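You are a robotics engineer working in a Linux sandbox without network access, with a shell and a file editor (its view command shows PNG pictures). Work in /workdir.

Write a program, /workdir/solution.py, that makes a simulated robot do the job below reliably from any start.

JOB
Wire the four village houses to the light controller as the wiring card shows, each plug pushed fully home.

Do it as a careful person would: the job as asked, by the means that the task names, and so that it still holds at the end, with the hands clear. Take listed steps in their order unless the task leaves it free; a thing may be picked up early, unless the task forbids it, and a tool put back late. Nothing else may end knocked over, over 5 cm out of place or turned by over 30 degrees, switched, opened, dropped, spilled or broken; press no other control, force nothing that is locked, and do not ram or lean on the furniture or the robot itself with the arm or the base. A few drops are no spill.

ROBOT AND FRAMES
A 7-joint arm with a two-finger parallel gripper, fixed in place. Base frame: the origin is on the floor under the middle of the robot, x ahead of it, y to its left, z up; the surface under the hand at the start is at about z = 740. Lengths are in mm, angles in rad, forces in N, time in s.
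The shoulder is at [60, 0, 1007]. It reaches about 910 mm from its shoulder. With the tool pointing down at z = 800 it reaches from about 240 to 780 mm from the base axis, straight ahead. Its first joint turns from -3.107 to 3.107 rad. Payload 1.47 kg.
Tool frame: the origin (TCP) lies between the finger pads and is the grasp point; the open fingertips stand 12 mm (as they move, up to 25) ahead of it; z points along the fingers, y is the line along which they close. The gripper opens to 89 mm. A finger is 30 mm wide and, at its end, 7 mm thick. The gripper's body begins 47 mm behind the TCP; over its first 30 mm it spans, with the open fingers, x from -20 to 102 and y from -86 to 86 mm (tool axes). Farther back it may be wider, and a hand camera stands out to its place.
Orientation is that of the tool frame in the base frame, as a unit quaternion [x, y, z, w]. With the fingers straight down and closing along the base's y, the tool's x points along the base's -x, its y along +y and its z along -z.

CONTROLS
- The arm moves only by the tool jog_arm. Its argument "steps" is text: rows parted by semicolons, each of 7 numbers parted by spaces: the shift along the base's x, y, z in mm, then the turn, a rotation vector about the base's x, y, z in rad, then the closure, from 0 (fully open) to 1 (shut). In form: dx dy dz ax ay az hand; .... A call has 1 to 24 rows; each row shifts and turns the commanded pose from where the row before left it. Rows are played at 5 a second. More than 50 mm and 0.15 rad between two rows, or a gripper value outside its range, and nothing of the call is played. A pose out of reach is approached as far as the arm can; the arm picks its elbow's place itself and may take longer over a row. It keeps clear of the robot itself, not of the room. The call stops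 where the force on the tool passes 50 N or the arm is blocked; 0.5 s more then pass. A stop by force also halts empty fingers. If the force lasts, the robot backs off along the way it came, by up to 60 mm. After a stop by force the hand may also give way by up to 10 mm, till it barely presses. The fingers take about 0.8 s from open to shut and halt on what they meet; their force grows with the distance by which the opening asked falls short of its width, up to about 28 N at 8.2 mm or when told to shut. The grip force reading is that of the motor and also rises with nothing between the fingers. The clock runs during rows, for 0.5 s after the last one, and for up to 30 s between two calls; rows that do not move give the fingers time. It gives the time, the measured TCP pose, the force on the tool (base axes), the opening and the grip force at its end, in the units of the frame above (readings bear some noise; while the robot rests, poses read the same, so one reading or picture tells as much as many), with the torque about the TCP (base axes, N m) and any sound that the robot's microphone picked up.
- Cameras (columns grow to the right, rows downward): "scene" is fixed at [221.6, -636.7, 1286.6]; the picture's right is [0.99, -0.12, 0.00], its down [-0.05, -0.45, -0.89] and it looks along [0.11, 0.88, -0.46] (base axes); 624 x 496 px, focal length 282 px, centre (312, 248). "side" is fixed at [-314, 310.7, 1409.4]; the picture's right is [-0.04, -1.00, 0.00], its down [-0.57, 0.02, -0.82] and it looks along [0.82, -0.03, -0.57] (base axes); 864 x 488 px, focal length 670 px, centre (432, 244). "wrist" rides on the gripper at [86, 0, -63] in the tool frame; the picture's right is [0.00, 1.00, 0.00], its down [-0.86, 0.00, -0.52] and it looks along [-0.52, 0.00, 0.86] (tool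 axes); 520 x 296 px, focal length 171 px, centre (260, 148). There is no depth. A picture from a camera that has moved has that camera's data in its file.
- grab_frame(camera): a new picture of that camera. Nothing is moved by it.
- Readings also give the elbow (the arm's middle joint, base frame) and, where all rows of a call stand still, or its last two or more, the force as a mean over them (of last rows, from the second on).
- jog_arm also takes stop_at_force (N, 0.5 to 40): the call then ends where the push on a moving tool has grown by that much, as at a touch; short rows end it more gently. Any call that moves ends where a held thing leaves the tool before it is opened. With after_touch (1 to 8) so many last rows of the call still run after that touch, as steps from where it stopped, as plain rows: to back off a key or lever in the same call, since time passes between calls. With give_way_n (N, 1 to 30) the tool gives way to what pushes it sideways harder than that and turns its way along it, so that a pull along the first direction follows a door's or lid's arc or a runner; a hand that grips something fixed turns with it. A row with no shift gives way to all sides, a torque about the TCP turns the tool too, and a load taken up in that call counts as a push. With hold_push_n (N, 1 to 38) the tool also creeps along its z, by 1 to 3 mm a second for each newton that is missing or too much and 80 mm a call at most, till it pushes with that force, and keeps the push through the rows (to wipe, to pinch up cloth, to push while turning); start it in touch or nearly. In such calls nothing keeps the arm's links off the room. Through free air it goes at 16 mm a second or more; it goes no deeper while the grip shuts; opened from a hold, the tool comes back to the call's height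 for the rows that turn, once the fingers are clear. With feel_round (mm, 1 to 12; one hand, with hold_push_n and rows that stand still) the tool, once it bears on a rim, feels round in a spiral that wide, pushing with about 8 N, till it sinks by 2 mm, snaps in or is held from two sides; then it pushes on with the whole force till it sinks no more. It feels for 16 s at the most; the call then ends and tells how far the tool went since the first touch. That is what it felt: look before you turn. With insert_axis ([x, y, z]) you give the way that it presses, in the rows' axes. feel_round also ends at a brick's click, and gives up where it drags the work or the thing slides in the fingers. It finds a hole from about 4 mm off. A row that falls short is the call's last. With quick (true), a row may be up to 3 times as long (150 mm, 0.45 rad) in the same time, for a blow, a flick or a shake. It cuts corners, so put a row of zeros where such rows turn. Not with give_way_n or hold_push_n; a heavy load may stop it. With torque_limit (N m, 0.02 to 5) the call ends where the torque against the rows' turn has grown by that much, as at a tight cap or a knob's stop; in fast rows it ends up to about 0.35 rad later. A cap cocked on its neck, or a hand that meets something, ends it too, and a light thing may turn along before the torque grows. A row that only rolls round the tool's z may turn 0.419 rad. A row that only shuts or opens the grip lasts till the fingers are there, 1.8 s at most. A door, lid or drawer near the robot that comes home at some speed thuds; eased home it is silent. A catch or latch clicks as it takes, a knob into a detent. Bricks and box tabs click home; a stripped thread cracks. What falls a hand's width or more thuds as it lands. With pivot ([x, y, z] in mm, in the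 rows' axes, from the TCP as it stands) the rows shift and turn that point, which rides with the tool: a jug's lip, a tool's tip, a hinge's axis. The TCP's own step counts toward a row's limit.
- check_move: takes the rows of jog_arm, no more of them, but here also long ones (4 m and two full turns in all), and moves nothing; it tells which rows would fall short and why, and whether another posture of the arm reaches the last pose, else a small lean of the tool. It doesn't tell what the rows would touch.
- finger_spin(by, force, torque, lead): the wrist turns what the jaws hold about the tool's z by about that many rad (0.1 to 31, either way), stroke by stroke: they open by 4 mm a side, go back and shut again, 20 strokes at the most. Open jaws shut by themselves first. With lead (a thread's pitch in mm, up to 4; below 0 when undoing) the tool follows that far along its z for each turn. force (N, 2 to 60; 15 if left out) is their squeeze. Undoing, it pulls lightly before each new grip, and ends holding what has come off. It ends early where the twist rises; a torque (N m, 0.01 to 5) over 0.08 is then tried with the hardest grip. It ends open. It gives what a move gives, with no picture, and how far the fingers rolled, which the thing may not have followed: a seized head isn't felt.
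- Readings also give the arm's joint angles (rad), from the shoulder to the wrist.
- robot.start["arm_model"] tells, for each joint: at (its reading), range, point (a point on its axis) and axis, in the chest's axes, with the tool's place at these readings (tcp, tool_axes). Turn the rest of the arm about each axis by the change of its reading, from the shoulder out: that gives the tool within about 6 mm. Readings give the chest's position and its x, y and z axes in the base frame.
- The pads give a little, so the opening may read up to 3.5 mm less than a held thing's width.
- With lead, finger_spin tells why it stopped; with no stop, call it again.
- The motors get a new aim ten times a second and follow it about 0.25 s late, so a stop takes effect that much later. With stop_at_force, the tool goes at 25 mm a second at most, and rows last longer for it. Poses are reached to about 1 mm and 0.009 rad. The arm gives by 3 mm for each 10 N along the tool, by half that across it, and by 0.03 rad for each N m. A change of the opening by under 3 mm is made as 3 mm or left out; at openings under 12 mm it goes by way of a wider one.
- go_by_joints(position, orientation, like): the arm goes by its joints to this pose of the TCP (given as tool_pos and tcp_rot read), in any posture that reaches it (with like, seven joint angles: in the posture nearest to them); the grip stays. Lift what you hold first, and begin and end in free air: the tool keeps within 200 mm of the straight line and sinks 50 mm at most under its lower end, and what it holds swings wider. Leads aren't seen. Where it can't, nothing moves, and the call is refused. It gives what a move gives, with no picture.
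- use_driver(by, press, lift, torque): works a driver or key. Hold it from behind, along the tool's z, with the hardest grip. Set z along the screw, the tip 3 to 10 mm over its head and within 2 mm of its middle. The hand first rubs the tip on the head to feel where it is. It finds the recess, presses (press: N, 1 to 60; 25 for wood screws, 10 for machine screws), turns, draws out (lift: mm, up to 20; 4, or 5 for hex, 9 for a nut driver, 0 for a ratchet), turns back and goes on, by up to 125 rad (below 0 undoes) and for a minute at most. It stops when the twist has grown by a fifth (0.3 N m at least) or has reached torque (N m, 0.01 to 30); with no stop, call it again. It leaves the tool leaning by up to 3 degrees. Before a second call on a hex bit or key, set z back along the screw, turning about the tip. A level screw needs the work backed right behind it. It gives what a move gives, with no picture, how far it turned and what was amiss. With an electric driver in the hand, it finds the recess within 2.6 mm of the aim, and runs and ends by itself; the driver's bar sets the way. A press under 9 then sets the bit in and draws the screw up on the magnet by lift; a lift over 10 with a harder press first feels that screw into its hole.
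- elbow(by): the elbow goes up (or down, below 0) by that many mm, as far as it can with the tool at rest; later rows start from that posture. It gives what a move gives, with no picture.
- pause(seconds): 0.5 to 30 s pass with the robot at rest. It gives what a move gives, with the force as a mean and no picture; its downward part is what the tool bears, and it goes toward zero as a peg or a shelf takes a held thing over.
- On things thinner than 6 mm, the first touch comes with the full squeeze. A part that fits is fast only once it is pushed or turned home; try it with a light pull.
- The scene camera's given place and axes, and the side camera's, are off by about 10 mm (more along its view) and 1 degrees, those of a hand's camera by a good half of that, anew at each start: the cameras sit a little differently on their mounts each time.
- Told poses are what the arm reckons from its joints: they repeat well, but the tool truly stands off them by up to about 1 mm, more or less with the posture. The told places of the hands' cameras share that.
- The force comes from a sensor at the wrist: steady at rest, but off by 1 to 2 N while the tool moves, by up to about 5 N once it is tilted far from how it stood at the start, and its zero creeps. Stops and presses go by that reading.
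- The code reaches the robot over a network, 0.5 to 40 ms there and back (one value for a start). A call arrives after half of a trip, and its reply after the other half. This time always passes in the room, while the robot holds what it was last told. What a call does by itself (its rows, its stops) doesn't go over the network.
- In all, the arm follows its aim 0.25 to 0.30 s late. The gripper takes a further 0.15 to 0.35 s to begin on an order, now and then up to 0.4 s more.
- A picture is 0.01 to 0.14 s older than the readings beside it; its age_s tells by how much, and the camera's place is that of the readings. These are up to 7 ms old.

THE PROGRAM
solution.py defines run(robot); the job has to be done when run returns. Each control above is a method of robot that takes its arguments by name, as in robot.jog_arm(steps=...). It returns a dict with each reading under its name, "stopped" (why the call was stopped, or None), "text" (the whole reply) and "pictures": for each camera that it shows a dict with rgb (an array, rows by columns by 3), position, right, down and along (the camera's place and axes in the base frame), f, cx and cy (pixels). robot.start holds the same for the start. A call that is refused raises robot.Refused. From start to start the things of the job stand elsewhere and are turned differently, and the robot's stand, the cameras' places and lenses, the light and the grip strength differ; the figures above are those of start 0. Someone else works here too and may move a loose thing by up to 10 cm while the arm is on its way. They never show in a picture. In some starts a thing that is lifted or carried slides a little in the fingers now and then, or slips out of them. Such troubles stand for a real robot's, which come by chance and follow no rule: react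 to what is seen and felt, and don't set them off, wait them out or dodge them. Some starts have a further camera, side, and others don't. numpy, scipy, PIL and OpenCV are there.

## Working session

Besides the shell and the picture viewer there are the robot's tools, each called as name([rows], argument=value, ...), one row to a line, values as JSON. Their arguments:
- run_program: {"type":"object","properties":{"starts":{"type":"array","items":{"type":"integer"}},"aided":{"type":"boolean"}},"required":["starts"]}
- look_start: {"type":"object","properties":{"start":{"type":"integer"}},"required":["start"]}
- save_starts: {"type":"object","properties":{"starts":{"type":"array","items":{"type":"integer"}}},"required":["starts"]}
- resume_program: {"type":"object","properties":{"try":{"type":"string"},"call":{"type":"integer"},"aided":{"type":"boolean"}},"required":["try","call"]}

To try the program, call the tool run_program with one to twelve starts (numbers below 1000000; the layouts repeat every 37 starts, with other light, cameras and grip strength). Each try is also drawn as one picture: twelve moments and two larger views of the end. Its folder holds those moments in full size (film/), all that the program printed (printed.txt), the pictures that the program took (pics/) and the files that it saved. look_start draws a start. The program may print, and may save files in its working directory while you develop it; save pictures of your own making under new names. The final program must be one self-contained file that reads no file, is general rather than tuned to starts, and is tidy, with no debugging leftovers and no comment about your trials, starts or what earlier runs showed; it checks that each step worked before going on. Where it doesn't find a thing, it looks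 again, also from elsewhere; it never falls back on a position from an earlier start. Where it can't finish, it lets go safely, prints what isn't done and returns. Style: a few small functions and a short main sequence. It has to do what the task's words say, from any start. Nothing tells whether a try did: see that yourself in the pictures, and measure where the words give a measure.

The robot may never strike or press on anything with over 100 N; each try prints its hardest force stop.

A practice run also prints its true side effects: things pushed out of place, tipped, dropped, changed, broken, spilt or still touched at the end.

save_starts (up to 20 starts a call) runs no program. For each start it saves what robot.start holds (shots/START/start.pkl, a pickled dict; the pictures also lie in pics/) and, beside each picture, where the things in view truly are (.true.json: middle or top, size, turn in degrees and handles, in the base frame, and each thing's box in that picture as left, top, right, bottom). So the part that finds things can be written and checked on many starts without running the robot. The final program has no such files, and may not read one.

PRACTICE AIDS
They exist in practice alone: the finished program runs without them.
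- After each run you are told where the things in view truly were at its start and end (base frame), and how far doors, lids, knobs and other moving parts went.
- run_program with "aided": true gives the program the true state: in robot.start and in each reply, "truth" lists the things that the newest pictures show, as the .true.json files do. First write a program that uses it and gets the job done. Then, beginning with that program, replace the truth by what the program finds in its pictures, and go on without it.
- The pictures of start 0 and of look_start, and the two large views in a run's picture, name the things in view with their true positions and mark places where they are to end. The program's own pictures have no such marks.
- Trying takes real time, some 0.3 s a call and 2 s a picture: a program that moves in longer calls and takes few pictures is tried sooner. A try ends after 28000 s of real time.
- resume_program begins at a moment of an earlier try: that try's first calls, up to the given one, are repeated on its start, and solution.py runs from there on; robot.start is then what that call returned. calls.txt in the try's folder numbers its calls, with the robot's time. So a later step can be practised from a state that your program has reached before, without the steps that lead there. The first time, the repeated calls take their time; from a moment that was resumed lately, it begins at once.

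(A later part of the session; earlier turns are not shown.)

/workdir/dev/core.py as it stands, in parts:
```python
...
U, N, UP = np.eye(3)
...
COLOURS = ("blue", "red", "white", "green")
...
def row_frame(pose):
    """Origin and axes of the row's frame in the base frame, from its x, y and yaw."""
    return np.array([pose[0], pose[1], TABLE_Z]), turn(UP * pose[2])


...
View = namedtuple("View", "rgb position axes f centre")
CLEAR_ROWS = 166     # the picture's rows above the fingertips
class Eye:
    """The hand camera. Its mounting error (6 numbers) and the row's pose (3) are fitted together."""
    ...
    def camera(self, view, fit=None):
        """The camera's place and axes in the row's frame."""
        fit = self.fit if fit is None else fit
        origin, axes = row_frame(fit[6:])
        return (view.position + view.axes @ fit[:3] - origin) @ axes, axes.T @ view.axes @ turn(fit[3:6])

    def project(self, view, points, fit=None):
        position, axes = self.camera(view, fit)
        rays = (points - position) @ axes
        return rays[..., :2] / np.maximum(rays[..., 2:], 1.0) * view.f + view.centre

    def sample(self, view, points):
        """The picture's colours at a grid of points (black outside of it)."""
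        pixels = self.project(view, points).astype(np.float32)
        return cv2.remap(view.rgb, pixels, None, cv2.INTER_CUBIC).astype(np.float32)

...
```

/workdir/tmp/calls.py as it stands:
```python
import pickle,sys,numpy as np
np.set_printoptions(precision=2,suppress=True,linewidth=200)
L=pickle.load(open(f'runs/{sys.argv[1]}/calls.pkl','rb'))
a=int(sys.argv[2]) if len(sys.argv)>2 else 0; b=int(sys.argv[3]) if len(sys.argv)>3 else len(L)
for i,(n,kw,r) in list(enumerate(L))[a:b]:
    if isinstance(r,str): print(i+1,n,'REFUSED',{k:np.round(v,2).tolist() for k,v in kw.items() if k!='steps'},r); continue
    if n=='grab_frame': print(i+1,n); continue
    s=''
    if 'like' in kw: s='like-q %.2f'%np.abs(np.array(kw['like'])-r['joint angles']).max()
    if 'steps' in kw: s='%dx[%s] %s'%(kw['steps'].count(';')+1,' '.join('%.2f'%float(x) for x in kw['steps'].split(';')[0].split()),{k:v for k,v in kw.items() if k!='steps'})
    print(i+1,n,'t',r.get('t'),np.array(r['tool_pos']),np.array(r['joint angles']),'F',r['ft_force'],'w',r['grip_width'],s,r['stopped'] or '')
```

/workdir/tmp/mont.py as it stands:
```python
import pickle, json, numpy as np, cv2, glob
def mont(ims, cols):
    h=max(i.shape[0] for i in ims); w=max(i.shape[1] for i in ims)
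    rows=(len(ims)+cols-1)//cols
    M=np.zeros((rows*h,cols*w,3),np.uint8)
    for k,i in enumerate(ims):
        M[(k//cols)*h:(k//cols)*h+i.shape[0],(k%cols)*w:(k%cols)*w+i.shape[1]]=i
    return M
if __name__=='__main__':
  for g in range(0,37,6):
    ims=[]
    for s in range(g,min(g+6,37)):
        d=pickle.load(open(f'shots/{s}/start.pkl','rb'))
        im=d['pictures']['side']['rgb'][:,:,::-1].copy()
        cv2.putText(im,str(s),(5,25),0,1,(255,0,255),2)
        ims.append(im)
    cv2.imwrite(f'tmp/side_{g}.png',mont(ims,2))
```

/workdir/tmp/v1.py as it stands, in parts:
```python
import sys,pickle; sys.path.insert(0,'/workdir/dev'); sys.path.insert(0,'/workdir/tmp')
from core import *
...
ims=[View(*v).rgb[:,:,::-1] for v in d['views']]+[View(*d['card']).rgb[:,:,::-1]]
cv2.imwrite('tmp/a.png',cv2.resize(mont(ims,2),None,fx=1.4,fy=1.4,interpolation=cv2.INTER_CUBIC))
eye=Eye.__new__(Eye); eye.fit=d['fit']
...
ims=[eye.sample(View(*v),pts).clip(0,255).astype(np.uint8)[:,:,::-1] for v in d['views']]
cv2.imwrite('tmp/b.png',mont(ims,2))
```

run_program(starts=[45,52,57,60,62,63,67,72], aided=true)

```text
start 45: the program ran to its end; ended at 35 s after 30 calls; force stops 0; side effects: none; picture: runs/012_start45/film.png
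truly, at the start (base frame, mm): white lead middle [269.0, 381.0, 742.0]; white plug middle [371.0, 268.0, 746.0], turned 50.0 degrees; white plug middle [399.0, 301.0, 746.0], turned 50.0 degrees; green lead middle [503.0, 8.0, 742.0]; green plug middle [383.0, 103.0, 746.0], turned 43.0 degrees; green plug middle [415.0, 133.0, 746.0], turned 43.0 degrees; red lead middle [232.0, 544.0, 742.0]; red plug middle [319.0, 427.0, 746.0], turned 33.0 degrees; red plug middle [356.0, 451.0, 746.0], turned 33.0 degrees; blue lead middle [558.0, 74.0, 742.0]; blue plug middle [448.0, 180.0, 746.0], turned 38.0 degrees; blue plug middle [483.0, 207.0, 746.0], turned 38.0 degrees
truly, at the end (base frame, mm): white lead middle [269.0, 381.0, 742.0]; white plug middle [371.0, 268.0, 746.0], turned 50.0 degrees; white plug middle [399.0, 301.0, 746.0], turned 50.0 degrees; green lead middle [503.0, 8.0, 742.0]; green plug middle [383.0, 103.0, 746.0], turned 43.0 degrees; green plug middle [415.0, 133.0, 746.0], turned 43.0 degrees; red lead middle [232.0, 544.0, 742.0]; red plug middle [319.0, 427.0, 746.0], turned 33.0 degrees; red plug middle [356.0, 451.0, 746.0], turned 33.0 degrees; blue lead middle [558.0, 74.0, 742.0]; blue plug middle [448.0, 180.0, 746.0], turned 38.0 degrees; blue plug middle [483.0, 207.0, 746.0], turned 38.0 degrees; wiring card middle [619.0, 596.0, 917.0], turned -49.0 degrees
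fit [-1.9, -3.3, 5.9, -2.6, 1.6, -6.4, 473.2, 360.9, -44.7] [5, 6, 6, 6, 5]
real s 28 calls 30

start 52: the program ran to its end; ended at 36 s after 29 calls; force stops 0; side effects: none; picture: runs/012_start52/film.png
truly, at the start (base frame, mm): white lead middle [246.0, 247.0, 740.0]; white plug middle [391.0, 201.0, 746.0], turned 81.0 degrees; white plug middle [399.0, 245.0, 746.0], turned 81.0 degrees; green lead middle [559.0, -39.0, 742.0]; green plug middle [467.0, 83.0, 746.0], turned 28.0 degrees; green plug middle [506.0, 104.0, 746.0], turned 28.0 degrees; red lead middle [423.0, 391.0, 742.0]; red plug middle [525.0, 277.0, 746.0], turned 50.0 degrees; red plug middle [553.0, 311.0, 746.0], turned 50.0 degrees; blue lead middle [617.0, 84.0, 742.0]; blue plug middle [573.0, 230.0, 746.0], turned 8.0 degrees; blue plug middle [617.0, 237.0, 746.0], turned 8.0 degrees
truly, at the end (base frame, mm): white lead middle [246.0, 247.0, 740.0]; white plug middle [391.0, 201.0, 746.0], turned 81.0 degrees; white plug middle [399.0, 245.0, 746.0], turned 81.0 degrees; green lead middle [559.0, -39.0, 742.0]; green plug middle [467.0, 83.0, 746.0], turned 28.0 degrees; green plug middle [506.0, 104.0, 746.0], turned 28.0 degrees; red lead middle [423.0, 391.0, 742.0]; red plug middle [525.0, 277.0, 746.0], turned 50.0 degrees; red plug middle [553.0, 311.0, 746.0], turned 50.0 degrees; blue lead middle [617.0, 84.0, 742.0]; blue plug middle [573.0, 230.0, 746.0], turned 8.0 degrees; blue plug middle [617.0, 237.0, 746.0], turned 8.0 degrees; wiring card middle [738.0, 520.0, 917.0], turned -51.0 degrees
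fit [2.5, 5.3, 1.5, 0.5, -2.2, -1.7, 579.6, 325.3, -45.4] [5, 5, 6, 6, 4]
real s 26 calls 29

start 57: the program ran to its end; ended at 32 s after 30 calls; force stops 0; side effects: none; picture: runs/012_start57/film.png
truly, at the start (base frame, mm): white lead middle [103.0, 449.0, 742.0]; white plug middle [181.0, 318.0, 746.0], turned 39.0 degrees; white plug middle [216.0, 346.0, 746.0], turned 39.0 degrees; green lead middle [422.0, 119.0, 742.0]; green plug middle [283.0, 181.0, 746.0], turned 58.0 degrees; green plug middle [306.0, 219.0, 746.0], turned 58.0 degrees; red lead middle [188.0, 430.0, 742.0]; red plug middle [288.0, 310.0, 746.0], turned 67.0 degrees; red plug middle [305.0, 351.0, 746.0], turned 67.0 degrees; blue lead middle [542.0, 168.0, 742.0]; blue plug middle [406.0, 235.0, 746.0], turned 55.0 degrees; blue plug middle [431.0, 272.0, 746.0], turned 55.0 degrees
truly, at the end (base frame, mm): white lead middle [103.0, 449.0, 742.0]; white plug middle [181.0, 318.0, 746.0], turned 39.0 degrees; white plug middle [216.0, 346.0, 746.0], turned 39.0 degrees; green lead middle [422.0, 119.0, 742.0]; green plug middle [283.0, 181.0, 746.0], turned 58.0 degrees; green plug middle [306.0, 219.0, 746.0], turned 58.0 degrees; red lead middle [188.0, 430.0, 742.0]; red plug middle [288.0, 310.0, 746.0], turned 67.0 degrees; red plug middle [305.0, 351.0, 746.0], turned 67.0 degrees; blue lead middle [542.0, 168.0, 742.0]; blue plug middle [406.0, 235.0, 746.0], turned 55.0 degrees; blue plug middle [431.0, 272.0, 746.0], turned 55.0 degrees; wiring card middle [555.0, 622.0, 917.0], turned -42.0 degrees
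fit [5.9, 3.3, 5.5, -1.6, -7.8, 0.0, 473.1, 360.5, -44.7] [5, 5, 6, 6, 5]
real s 26 calls 30

start 60: the program ran to its end; ended at 37 s after 30 calls; force stops 0; side effects: none; picture: runs/012_start60/film.png
truly, at the start (base frame, mm): white lead middle [296.0, 332.0, 742.0]; white plug middle [366.0, 196.0, 746.0], turned 35.0 degrees; white plug middle [402.0, 221.0, 746.0], turned 35.0 degrees; green lead middle [511.0, -14.0, 744.0]; green plug middle [378.0, 56.0, 746.0], turned 49.0 degrees; green plug middle [404.0, 99.0, 746.0], turned 48.0 degrees; red lead middle [371.0, 406.0, 742.0]; red plug middle [458.0, 301.0, 746.0], turned 20.0 degrees; red plug middle [500.0, 316.0, 746.0], turned 21.0 degrees; blue lead middle [536.0, 24.0, 744.0]; blue plug middle [464.0, 159.0, 746.0], turned 23.0 degrees; blue plug middle [502.0, 171.0, 746.0], turned 18.0 degrees
truly, at the end (base frame, mm): white lead middle [296.0, 332.0, 742.0]; white plug middle [366.0, 196.0, 746.0], turned 35.0 degrees; white plug middle [402.0, 221.0, 746.0], turned 35.0 degrees; green lead middle [511.0, -14.0, 744.0]; green plug middle [378.0, 56.0, 746.0], turned 49.0 degrees; green plug middle [404.0, 99.0, 746.0], turned 48.0 degrees; red lead middle [371.0, 406.0, 742.0]; red plug middle [458.0, 301.0, 746.0], turned 20.0 degrees; red plug middle [500.0, 316.0, 746.0], turned 21.0 degrees; blue lead middle [536.0, 24.0, 744.0]; blue plug middle [464.0, 159.0, 746.0], turned 23.0 degrees; blue plug middle [502.0, 171.0, 746.0], turned 18.0 degrees; wiring card middle [748.0, 434.0, 917.0], turned -50.0 degrees
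fit [-7.4, -4.8, 1.9, -0.6, 0.6, 3.4, 508.0, 325.5, -45.0] [5, 6, 6, 6, 5]
real s 28 calls 30

start 62: the program ran to its end; ended at 38 s after 31 calls; force stops 0; side effects: none; picture: runs/012_start62/film.png
truly, at the start (base frame, mm): white lead middle [107.0, 298.0, 732.0]; white plug middle [214.0, 212.0, 746.0], turned 73.0 degrees; white plug middle [266.0, 254.0, 750.0], turned 71.0 degrees; green lead middle [499.0, -55.0, 742.0]; green plug middle [411.0, 70.0, 746.0], turned 27.0 degrees; green plug middle [451.0, 90.0, 746.0], turned 27.0 degrees; red lead middle [204.0, 280.0, 743.0]; red plug middle [348.0, 229.0, 746.0], turned 76.0 degrees; red plug middle [357.0, 271.0, 746.0], turned 79.0 degrees; blue lead middle [700.0, 41.0, 742.0]; blue plug middle [603.0, 158.0, 746.0], turned 31.0 degrees; blue plug middle [640.0, 181.0, 746.0], turned 32.0 degrees
truly, at the end (base frame, mm): white lead middle [107.0, 298.0, 732.0]; white plug middle [214.0, 212.0, 746.0], turned 73.0 degrees; white plug middle [266.0, 254.0, 750.0], turned 71.0 degrees; green lead middle [499.0, -55.0, 742.0]; green plug middle [411.0, 70.0, 746.0], turned 27.0 degrees; green plug middle [451.0, 90.0, 746.0], turned 27.0 degrees; red lead middle [204.0, 280.0, 743.0]; red plug middle [348.0, 229.0, 746.0], turned 76.0 degrees; red plug middle [357.0, 271.0, 746.0], turned 79.0 degrees; blue lead middle [700.0, 41.0, 742.0]; blue plug middle [603.0, 158.0, 746.0], turned 31.0 degrees; blue plug middle [640.0, 181.0, 746.0], turned 32.0 degrees; wiring card middle [650.0, 548.0, 917.0], turned -46.0 degrees
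fit [-3.7, 0.2, -11.3, -3.5, -2.7, 2.8, 509.2, 324.5, -45.1] [5, 6, 6, 5, 4]
real s 29 calls 31

start 63: the program ran to its end; ended at 34 s after 29 calls; force stops 0; side effects: none; picture: runs/012_start63/film.png
truly, at the start (base frame, mm): white lead middle [341.0, 352.0, 743.0]; white plug middle [425.0, 223.0, 746.0], turned 43.0 degrees; white plug middle [457.0, 254.0, 746.0], turned 44.0 degrees; green lead middle [702.0, 63.0, 744.0]; green plug middle [547.0, 77.0, 747.0], turned 83.0 degrees; green plug middle [562.0, 120.0, 747.0], turned 77.0 degrees; red lead middle [369.0, 423.0, 743.0]; red plug middle [504.0, 355.0, 746.0], turned 60.0 degrees; red plug middle [516.0, 386.0, 746.0], turned 73.0 degrees; blue lead middle [608.0, 115.0, 742.0]; blue plug middle [532.0, 247.0, 746.0], turned 22.0 degrees; blue plug middle [573.0, 264.0, 746.0], turned 22.0 degrees
truly, at the end (base frame, mm): white lead middle [341.0, 352.0, 743.0]; white plug middle [425.0, 223.0, 746.0], turned 43.0 degrees; white plug middle [457.0, 254.0, 746.0], turned 44.0 degrees; green lead middle [702.0, 63.0, 744.0]; green plug middle [547.0, 77.0, 747.0], turned 83.0 degrees; green plug middle [562.0, 120.0, 747.0], turned 77.0 degrees; red lead middle [369.0, 423.0, 743.0]; red plug middle [504.0, 355.0, 746.0], turned 60.0 degrees; red plug middle [516.0, 386.0, 746.0], turned 73.0 degrees; blue lead middle [608.0, 115.0, 742.0]; blue plug middle [532.0, 247.0, 746.0], turned 22.0 degrees; blue plug middle [573.0, 264.0, 746.0], turned 22.0 degrees; wiring card middle [835.0, 485.0, 917.0], turned -43.0 degrees
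fit [-3.0, 5.9, 5.9, -9.2, -11.2, -6.4, 579.8, 395.5, -45.2] [4, 5, 6, 6, 5]
real s 28 calls 29

start 67: the program ran to its end; ended at 48 s after 33 calls; force stops 0; side effects: none; picture: runs/012_start67/film.png
truly, at the start (base frame, mm): white lead middle [100.0, 407.0, 742.0]; white plug middle [174.0, 273.0, 746.0], turned 38.0 degrees; white plug middle [208.0, 300.0, 746.0], turned 40.0 degrees; green lead middle [495.0, 179.0, 742.0]; green plug middle [370.0, 240.0, 746.0], turned 79.0 degrees; green plug middle [379.0, 283.0, 746.0], turned 79.0 degrees; red lead middle [169.0, 422.0, 744.0]; red plug middle [322.0, 363.0, 746.0], turned 76.0 degrees; red plug middle [308.0, 411.0, 746.0], turned 65.0 degrees; blue lead middle [616.0, 147.0, 742.0]; blue plug middle [503.0, 250.0, 746.0], turned 39.0 degrees; blue plug middle [537.0, 277.0, 746.0], turned 39.0 degrees
truly, at the end (base frame, mm): white lead middle [100.0, 407.0, 742.0]; white plug middle [174.0, 273.0, 746.0], turned 38.0 degrees; white plug middle [208.0, 300.0, 746.0], turned 40.0 degrees; green lead middle [495.0, 179.0, 742.0]; green plug middle [370.0, 240.0, 746.0], turned 79.0 degrees; green plug middle [379.0, 283.0, 746.0], turned 79.0 degrees; red lead middle [169.0, 422.0, 744.0]; red plug middle [322.0, 363.0, 746.0], turned 76.0 degrees; red plug middle [308.0, 411.0, 746.0], turned 65.0 degrees; blue lead middle [616.0, 147.0, 742.0]; blue plug middle [503.0, 250.0, 746.0], turned 39.0 degrees; blue plug middle [537.0, 277.0, 746.0], turned 39.0 degrees; wiring card middle [593.0, 601.0, 917.0], turned -42.0 degrees
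fit [1.9, 0.2, -8.4, -3.7, -10.2, 1.7, 472.7, 361.6, -45.2] [4, 5, 6, 6, 4]
real s 37 calls 33

start 72: the program ran to its end; ended at 37 s after 30 calls; force stops 0; side effects: none; picture: runs/012_start72/film.png
truly, at the start (base frame, mm): white lead middle [190.0, 315.0, 742.0]; white plug middle [304.0, 213.0, 746.0], turned 56.0 degrees; white plug middle [328.0, 249.0, 746.0], turned 56.0 degrees; green lead middle [555.0, 120.0, 744.0]; green plug middle [398.0, 129.0, 746.0], turned 81.0 degrees; green plug middle [415.0, 171.0, 746.0], turned 84.0 degrees; red lead middle [330.0, 415.0, 742.0]; red plug middle [432.0, 312.0, 746.0], turned 37.0 degrees; red plug middle [467.0, 338.0, 746.0], turned 37.0 degrees; blue lead middle [589.0, 126.0, 743.0]; blue plug middle [478.0, 230.0, 746.0], turned 39.0 degrees; blue plug middle [512.0, 259.0, 746.0], turned 43.0 degrees
truly, at the end (base frame, mm): white lead middle [190.0, 315.0, 742.0]; white plug middle [304.0, 213.0, 746.0], turned 56.0 degrees; white plug middle [328.0, 249.0, 746.0], turned 56.0 degrees; green lead middle [555.0, 120.0, 744.0]; green plug middle [398.0, 129.0, 746.0], turned 81.0 degrees; green plug middle [415.0, 171.0, 746.0], turned 84.0 degrees; red lead middle [330.0, 415.0, 742.0]; red plug middle [432.0, 312.0, 746.0], turned 37.0 degrees; red plug middle [467.0, 338.0, 746.0], turned 37.0 degrees; blue lead middle [589.0, 126.0, 743.0]; blue plug middle [478.0, 230.0, 746.0], turned 39.0 degrees; blue plug middle [512.0, 259.0, 746.0], turned 43.0 degrees
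fit [2.0, -2.6, 2.4, -8.8, -4.8, 5.8, 543.2, 290.3, -45.1] [5, 6, 6, 6, 5]
real s 28 calls 30
```

```bash
cd /workdir && cat > tmp/v2.py <<'E'
import sys,pickle,glob; sys.path.insert(0,'/workdir/dev'); sys.path.insert(0,'/workdir/tmp')
from core import *
from mont import mont
us=np.arange(-450,450,1.0); ns=np.arange(0,-330,-1.0)
pts=us[None,:,None]*U+ns[:,None,None]*N+6.4*UP
ims=[];cards=[]
for f in sorted(glob.glob('runs/01[12]*/data.pkl')):
    d=pickle.load(open(f,'rb'))
    eye=Eye.__new__(Eye); eye.fit=d['fit']
    M=np.zeros(pts.shape,np.float32); best=np.full(pts.shape[:2],1e9)
    for v in d['views']:
        v=View(*v); px=eye.project(v,pts); c=eye.camera(v)[0]
        ok=(px[...,0]>1)&(px[...,0]<518)&(px[...,1]>1)&(px[...,1]<CLEAR_ROWS)
        dist=np.where(ok,np.abs(pts[...,0]-c[0]),1e9); take=dist<best
        M[take]=eye.sample(v,pts)[take]; best[take]=dist[take]
    im=np.ascontiguousarray(M.clip(0,255).astype(np.uint8)[:,:,::-1]); cv2.putText(im,f[9:-9],(5,20),0,.6,(255,0,255),1); ims.append(im)
    cards.append(View(*d['card']).rgb[::-1,::-1,::-1])
cv2.imwrite('tmp/a.png',mont(ims,2)); cv2.imwrite('tmp/b.png',mont(cards,3))
E
python3 tmp/v2.py; python3 tmp/calls.py 012_start72 24
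```

```text
25 grab_frame
26 jog_arm t 32.5 [159.8 465.7 924.5] [ 2.45  0.41 -1.11  1.9   0.11  1.22  2.08] F [0.3, 0.3, 0.1] w 88.7 5x[-31.04 31.18 0.00 0.00 0.00 0.00 0.00] {} 
27 grab_frame
28 jog_arm t 36.5 [ 447.7  198.3 1019.7] [ 1.3  -0.82 -0.95  2.62 -0.41  0.46  2.75] F [0.5, 0.4, -0.1] w 88.7 13x[22.22 -20.64 7.39 0.06 0.05 -0.10 0.00] {} 
29 jog_arm t 37.3 [ 465.4  216.6 1020.5] [ 1.37 -0.72 -0.98  2.57 -0.32  0.4   2.7 ] F [0.2, 0.6, -0.2] w 88.7 1x[17.72 17.64 0.00 0.00 0.00 0.00 0.00] {} 
30 grab_frame
```

View /workdir/tmp/a.png

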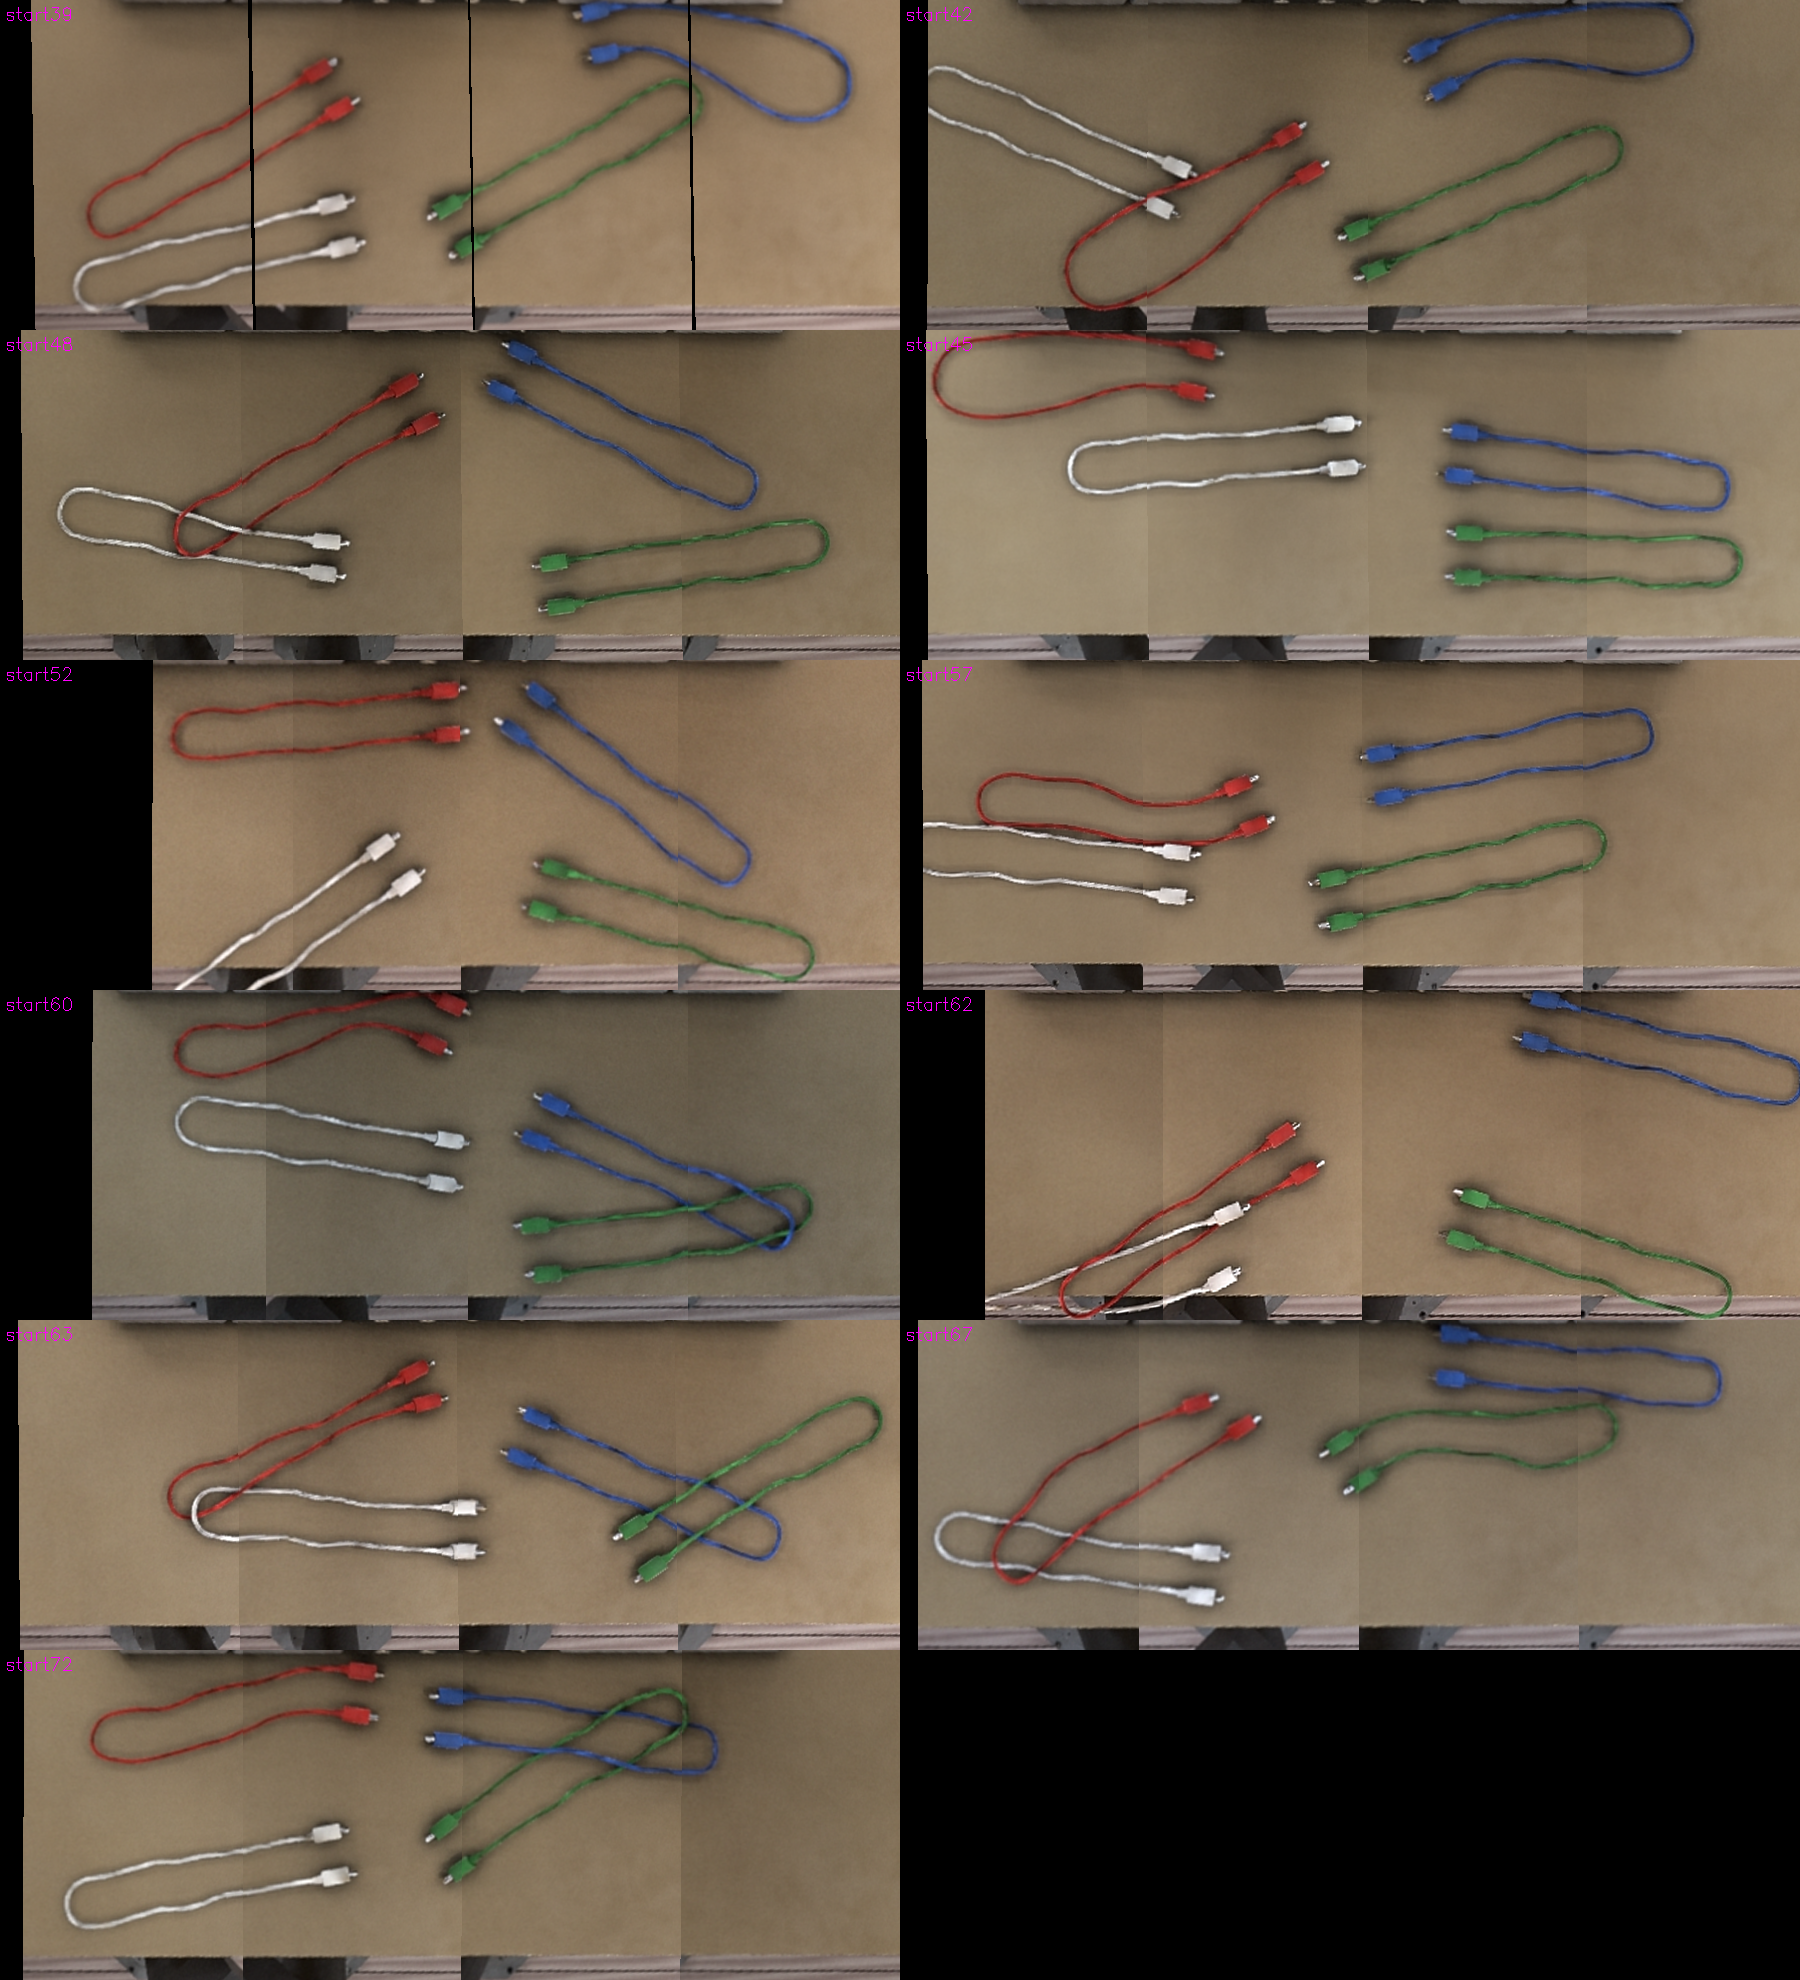

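View /workdir/tmp/b.png

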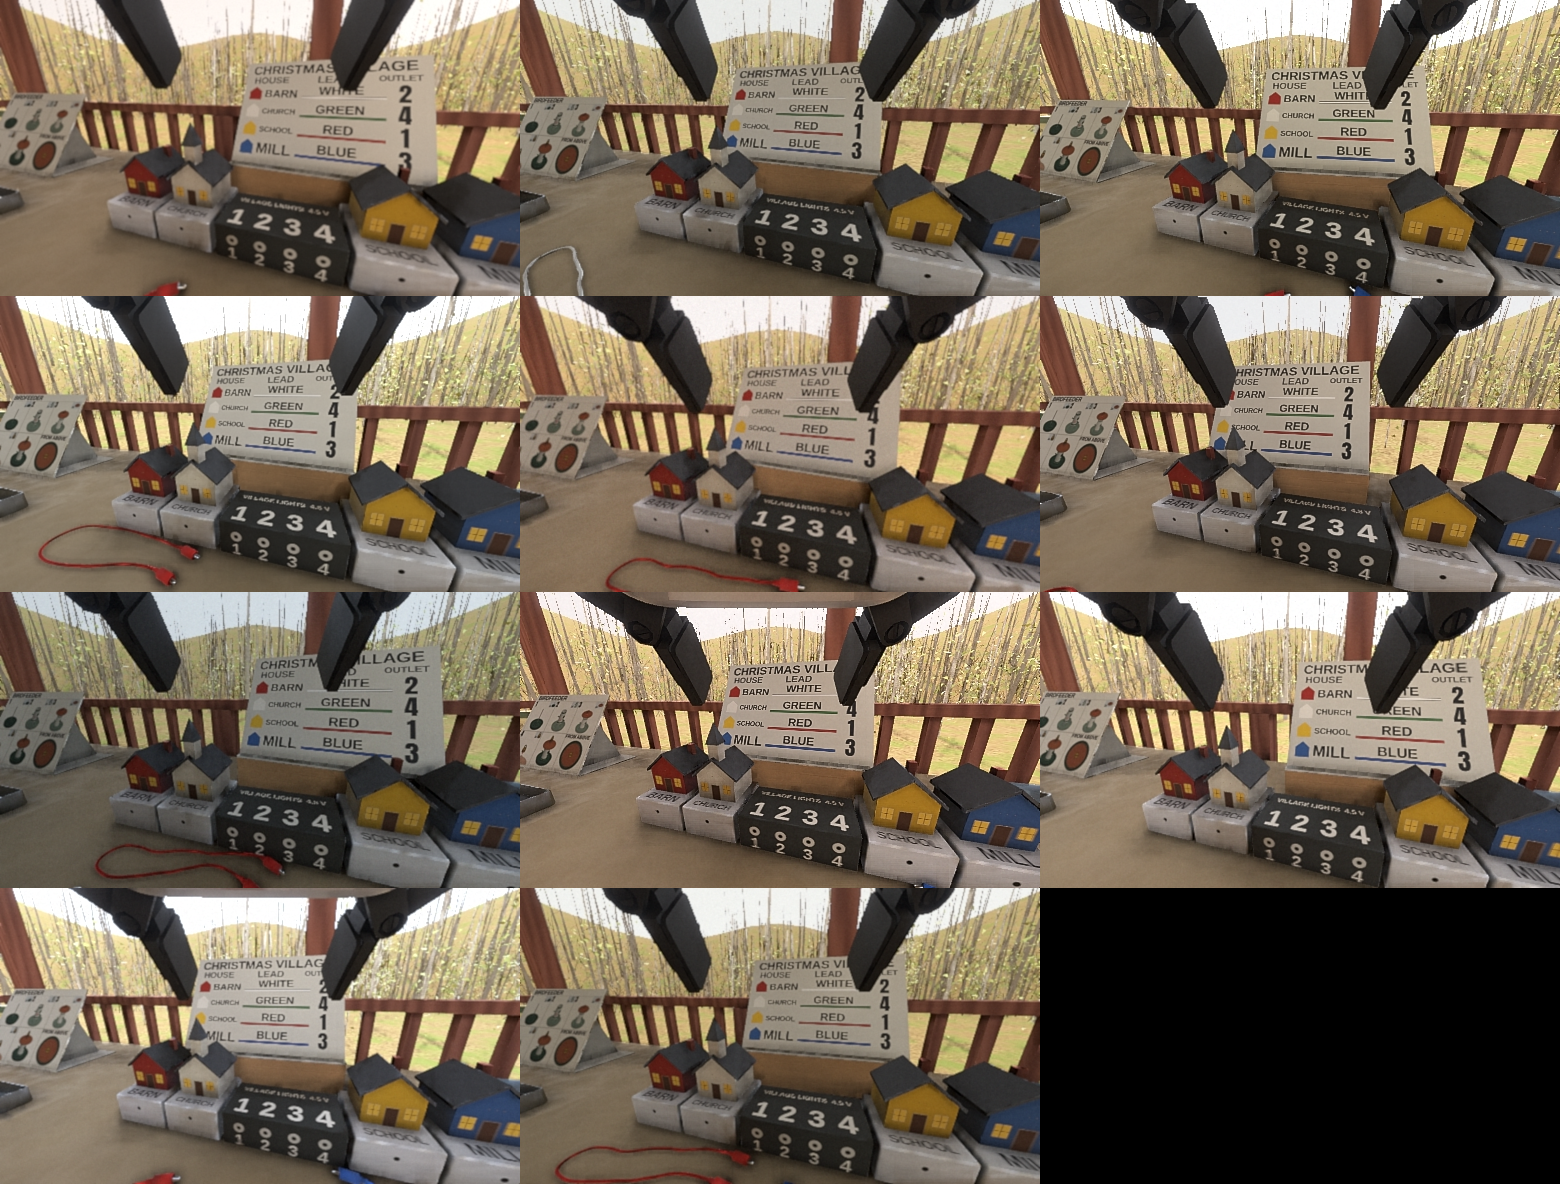

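```bash
cd /workdir && python3 tmp/calls.py 012_start52 18; python3 - <<'E'
import pickle
L=pickle.load(open('/workdir/runs/012_start52/calls.pkl','rb'))
for i,(n,kw,r) in enumerate(L):
    if 'out of reach' in r.get('text',''): print(i+1,[l for l in r['text'].split('\n') if 'reach' in l])
E
```

```text
19 jog_arm t 25.8 [660.4  30.8 924.6] [ 2.57 -0.49 -2.31  1.74 -0.73  1.01  1.35] F [-0.2, -0.4, -0.2] w 88.8 11x[15.96 -18.21 6.70 -0.03 0.02 0.12 0.00] {} 
20 grab_frame
21 jog_arm t 28.1 [506.9 186.2 924.2] [ 2.56 -0.1  -2.03  2.15 -0.48  0.93  1.6 ] F [0.3, -0.5, -0.3] w 88.8 5x[-30.91 31.32 0.00 0.00 0.00 0.00 0.00] {} 
22 grab_frame
23 jog_arm t 29.6 [351.6 342.3 923.6] [ 2.84 -0.13 -1.8   2.13 -0.47  1.11  2.07] F [-0.1, -0.4, -0.4] w 88.8 5x[-30.91 31.32 0.00 0.00 0.00 0.00 0.00] {} 
24 grab_frame
25 jog_arm t 30.9 [290.9 405.2 925. ] [ 3.06 -0.66 -1.62  1.96 -0.89  1.48  2.54] F [-0.1, -0.6, -0.4] w 88.8 5x[-30.91 31.32 0.00 0.00 0.00 0.00 0.00] {} 
26 grab_frame
27 jog_arm t 35.0 [ 482.3  233.  1019.9] [ 1.6  -0.79 -1.16  2.48 -0.65  0.44  2.96] F [-1.7, -0.6, -0.5] w 88.8 13x[14.81 -13.44 7.31 0.06 0.06 -0.10 0.00] {} 
28 jog_arm t 35.7 [ 500.4  249.9 1020. ] [ 1.67 -0.68 -1.2   2.42 -0.51  0.38  2.87] F [-1.8, -0.6, -0.4] w 88.8 1x[17.79 17.56 0.00 0.00 0.00 0.00 0.00] {} 
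29 grab_frame
25 ['out of reach, approached as far as the arm can: row 3 (row 3: joint 1 at its end (1 is at the shoulder); short by 44.0 mm and 0.0 rad)']
```

```bash
cd /workdir && cat > tmp/v3.py <<'E'
import sys,pickle,glob; sys.path.insert(0,'/workdir/dev'); sys.path.insert(0,'/workdir/tmp')
from core import *
np.set_printoptions(precision=2,suppress=True,linewidth=200)
us=np.arange(-450,450,2.0); ns=np.arange(-10,-300,-2.0)
pts=us[None,:,None]*U+ns[:,None,None]*N+6.4*UP
first=True
for f in sorted(glob.glob('runs/01[12]*/data.pkl')):
    d=pickle.load(open(f,'rb'))
    eye=Eye.__new__(Eye); eye.fit=d['fit']; o,A=row_frame(eye.fit[6:])
    out={}
    for v,T in zip(d['views'],d['truth'][-5:-1]):
        if first: print(T[1]); first=False
        v=View(*v); px=eye.project(v,pts)
        ok=(px[...,0]>1)&(px[...,0]<518)&(px[...,1]>1)&(px[...,1]<CLEAR_ROWS)
        tab=np.median(eye.sample(v,pts)[ok],0)
        for t in T:
            if 'plug' in t['name']:
                p=(np.array(t['middle'])-o)@A; q=eye.project(v,p)
                if 5<q[1]<160:
                    g=p+np.arange(-3,4)[None,:,None]*U+np.arange(-3,4)[:,None,None]*N
                    out.setdefault(t['name'][:-5],[]).append(eye.sample(v,g).mean((0,1))/tab)
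    print(f[9:-9],'f %.0f'%v.f,tab,*[f'{k} {np.mean(out[k],0)}' for k in COLOURS if k in out])
E
python3 tmp/v3.py
```

```text
{'name': 'white plug', 'centre': [295.0, 191.0, 746.0], 'size': [14.0, 14.0, 46.0], 'yaw': 60.0, 'tilt': 90, 'foot_top_z': [737.0, 756.0]}Traceback (most recent call last):
  File "/workdir/tmp/v3.py", line 18, in <module>
    p=(np.array(t['middle'])-o)@A; q=eye.project(v,p)
                ~^^^^^^^^^^
KeyError: 'middle'
```

```bash
cd /workdir && sed -i "s/t\['middle'\]/t['centre']/" tmp/v3.py && python3 tmp/v3.py
```

```text
{'name': 'white plug', 'centre': [295.0, 191.0, 746.0], 'size': [14.0, 14.0, 46.0], 'yaw': 60.0, 'tilt': 90, 'foot_top_z': [737.0, 756.0]}
start39 f 171 [131. 111.  87.] blue [0.42 0.73 1.6 ] red [1.22 0.45 0.54] white [1.5  1.71 2.16] green [0.5  1.03 0.77]
start42 f 171 [121. 106.  84.] blue [0.35 0.65 1.5 ] red [1.28 0.43 0.51] white [1.69 1.96 2.47] green [0.5  1.13 0.79]
start48 f 171 [126. 110.  85.] blue [0.35 0.65 1.49] red [1.17 0.41 0.48] white [1.68 1.96 2.47] green [0.52 1.13 0.8 ]
start45 f 171 [157. 142. 116.] blue [0.42 0.75 1.68] red [1.11 0.36 0.4 ] white [1.48 1.67 2.01] green [0.52 1.11 0.79]
start52 f 171 [140. 116.  91.] blue [0.38 0.66 1.39] red [1.23 0.44 0.51] white [1.7  1.96 2.44] green [0.51 1.09 0.78]
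start57 f 171 [136. 116.  92.] blue [0.41 0.75 1.66] red [1.29 0.44 0.52] white [1.63 1.87 2.36] green [0.51 1.12 0.8 ]
start60 f 171 [123. 114.  95.] blue [0.4  0.78 1.83] red [1.25 0.45 0.53] white [1.7  1.93 2.36] green [0.51 1.14 0.81]
start62 f 171 [135. 113.  89.] blue [0.35 0.62 1.36] red [1.29 0.45 0.54] white [1.68 1.94 2.47] green [0.53 1.18 0.84]
start63 f 171 [148. 129. 103.] blue [0.38 0.72 1.67] red [1.31 0.44 0.51] green [0.56 1.13 0.85]
start67 f 171 [128. 114.  96.] blue [0.34 0.63 1.43] red [1.2  0.41 0.48] white [1.65 1.9  2.39] green [0.48 1.01 0.73]
start72 f 171 [140. 123.  97.] blue [0.41 0.7  1.52] red [1.24 0.43 0.51] white [1.59 1.81 2.23] green [0.47 1.   0.71]
```

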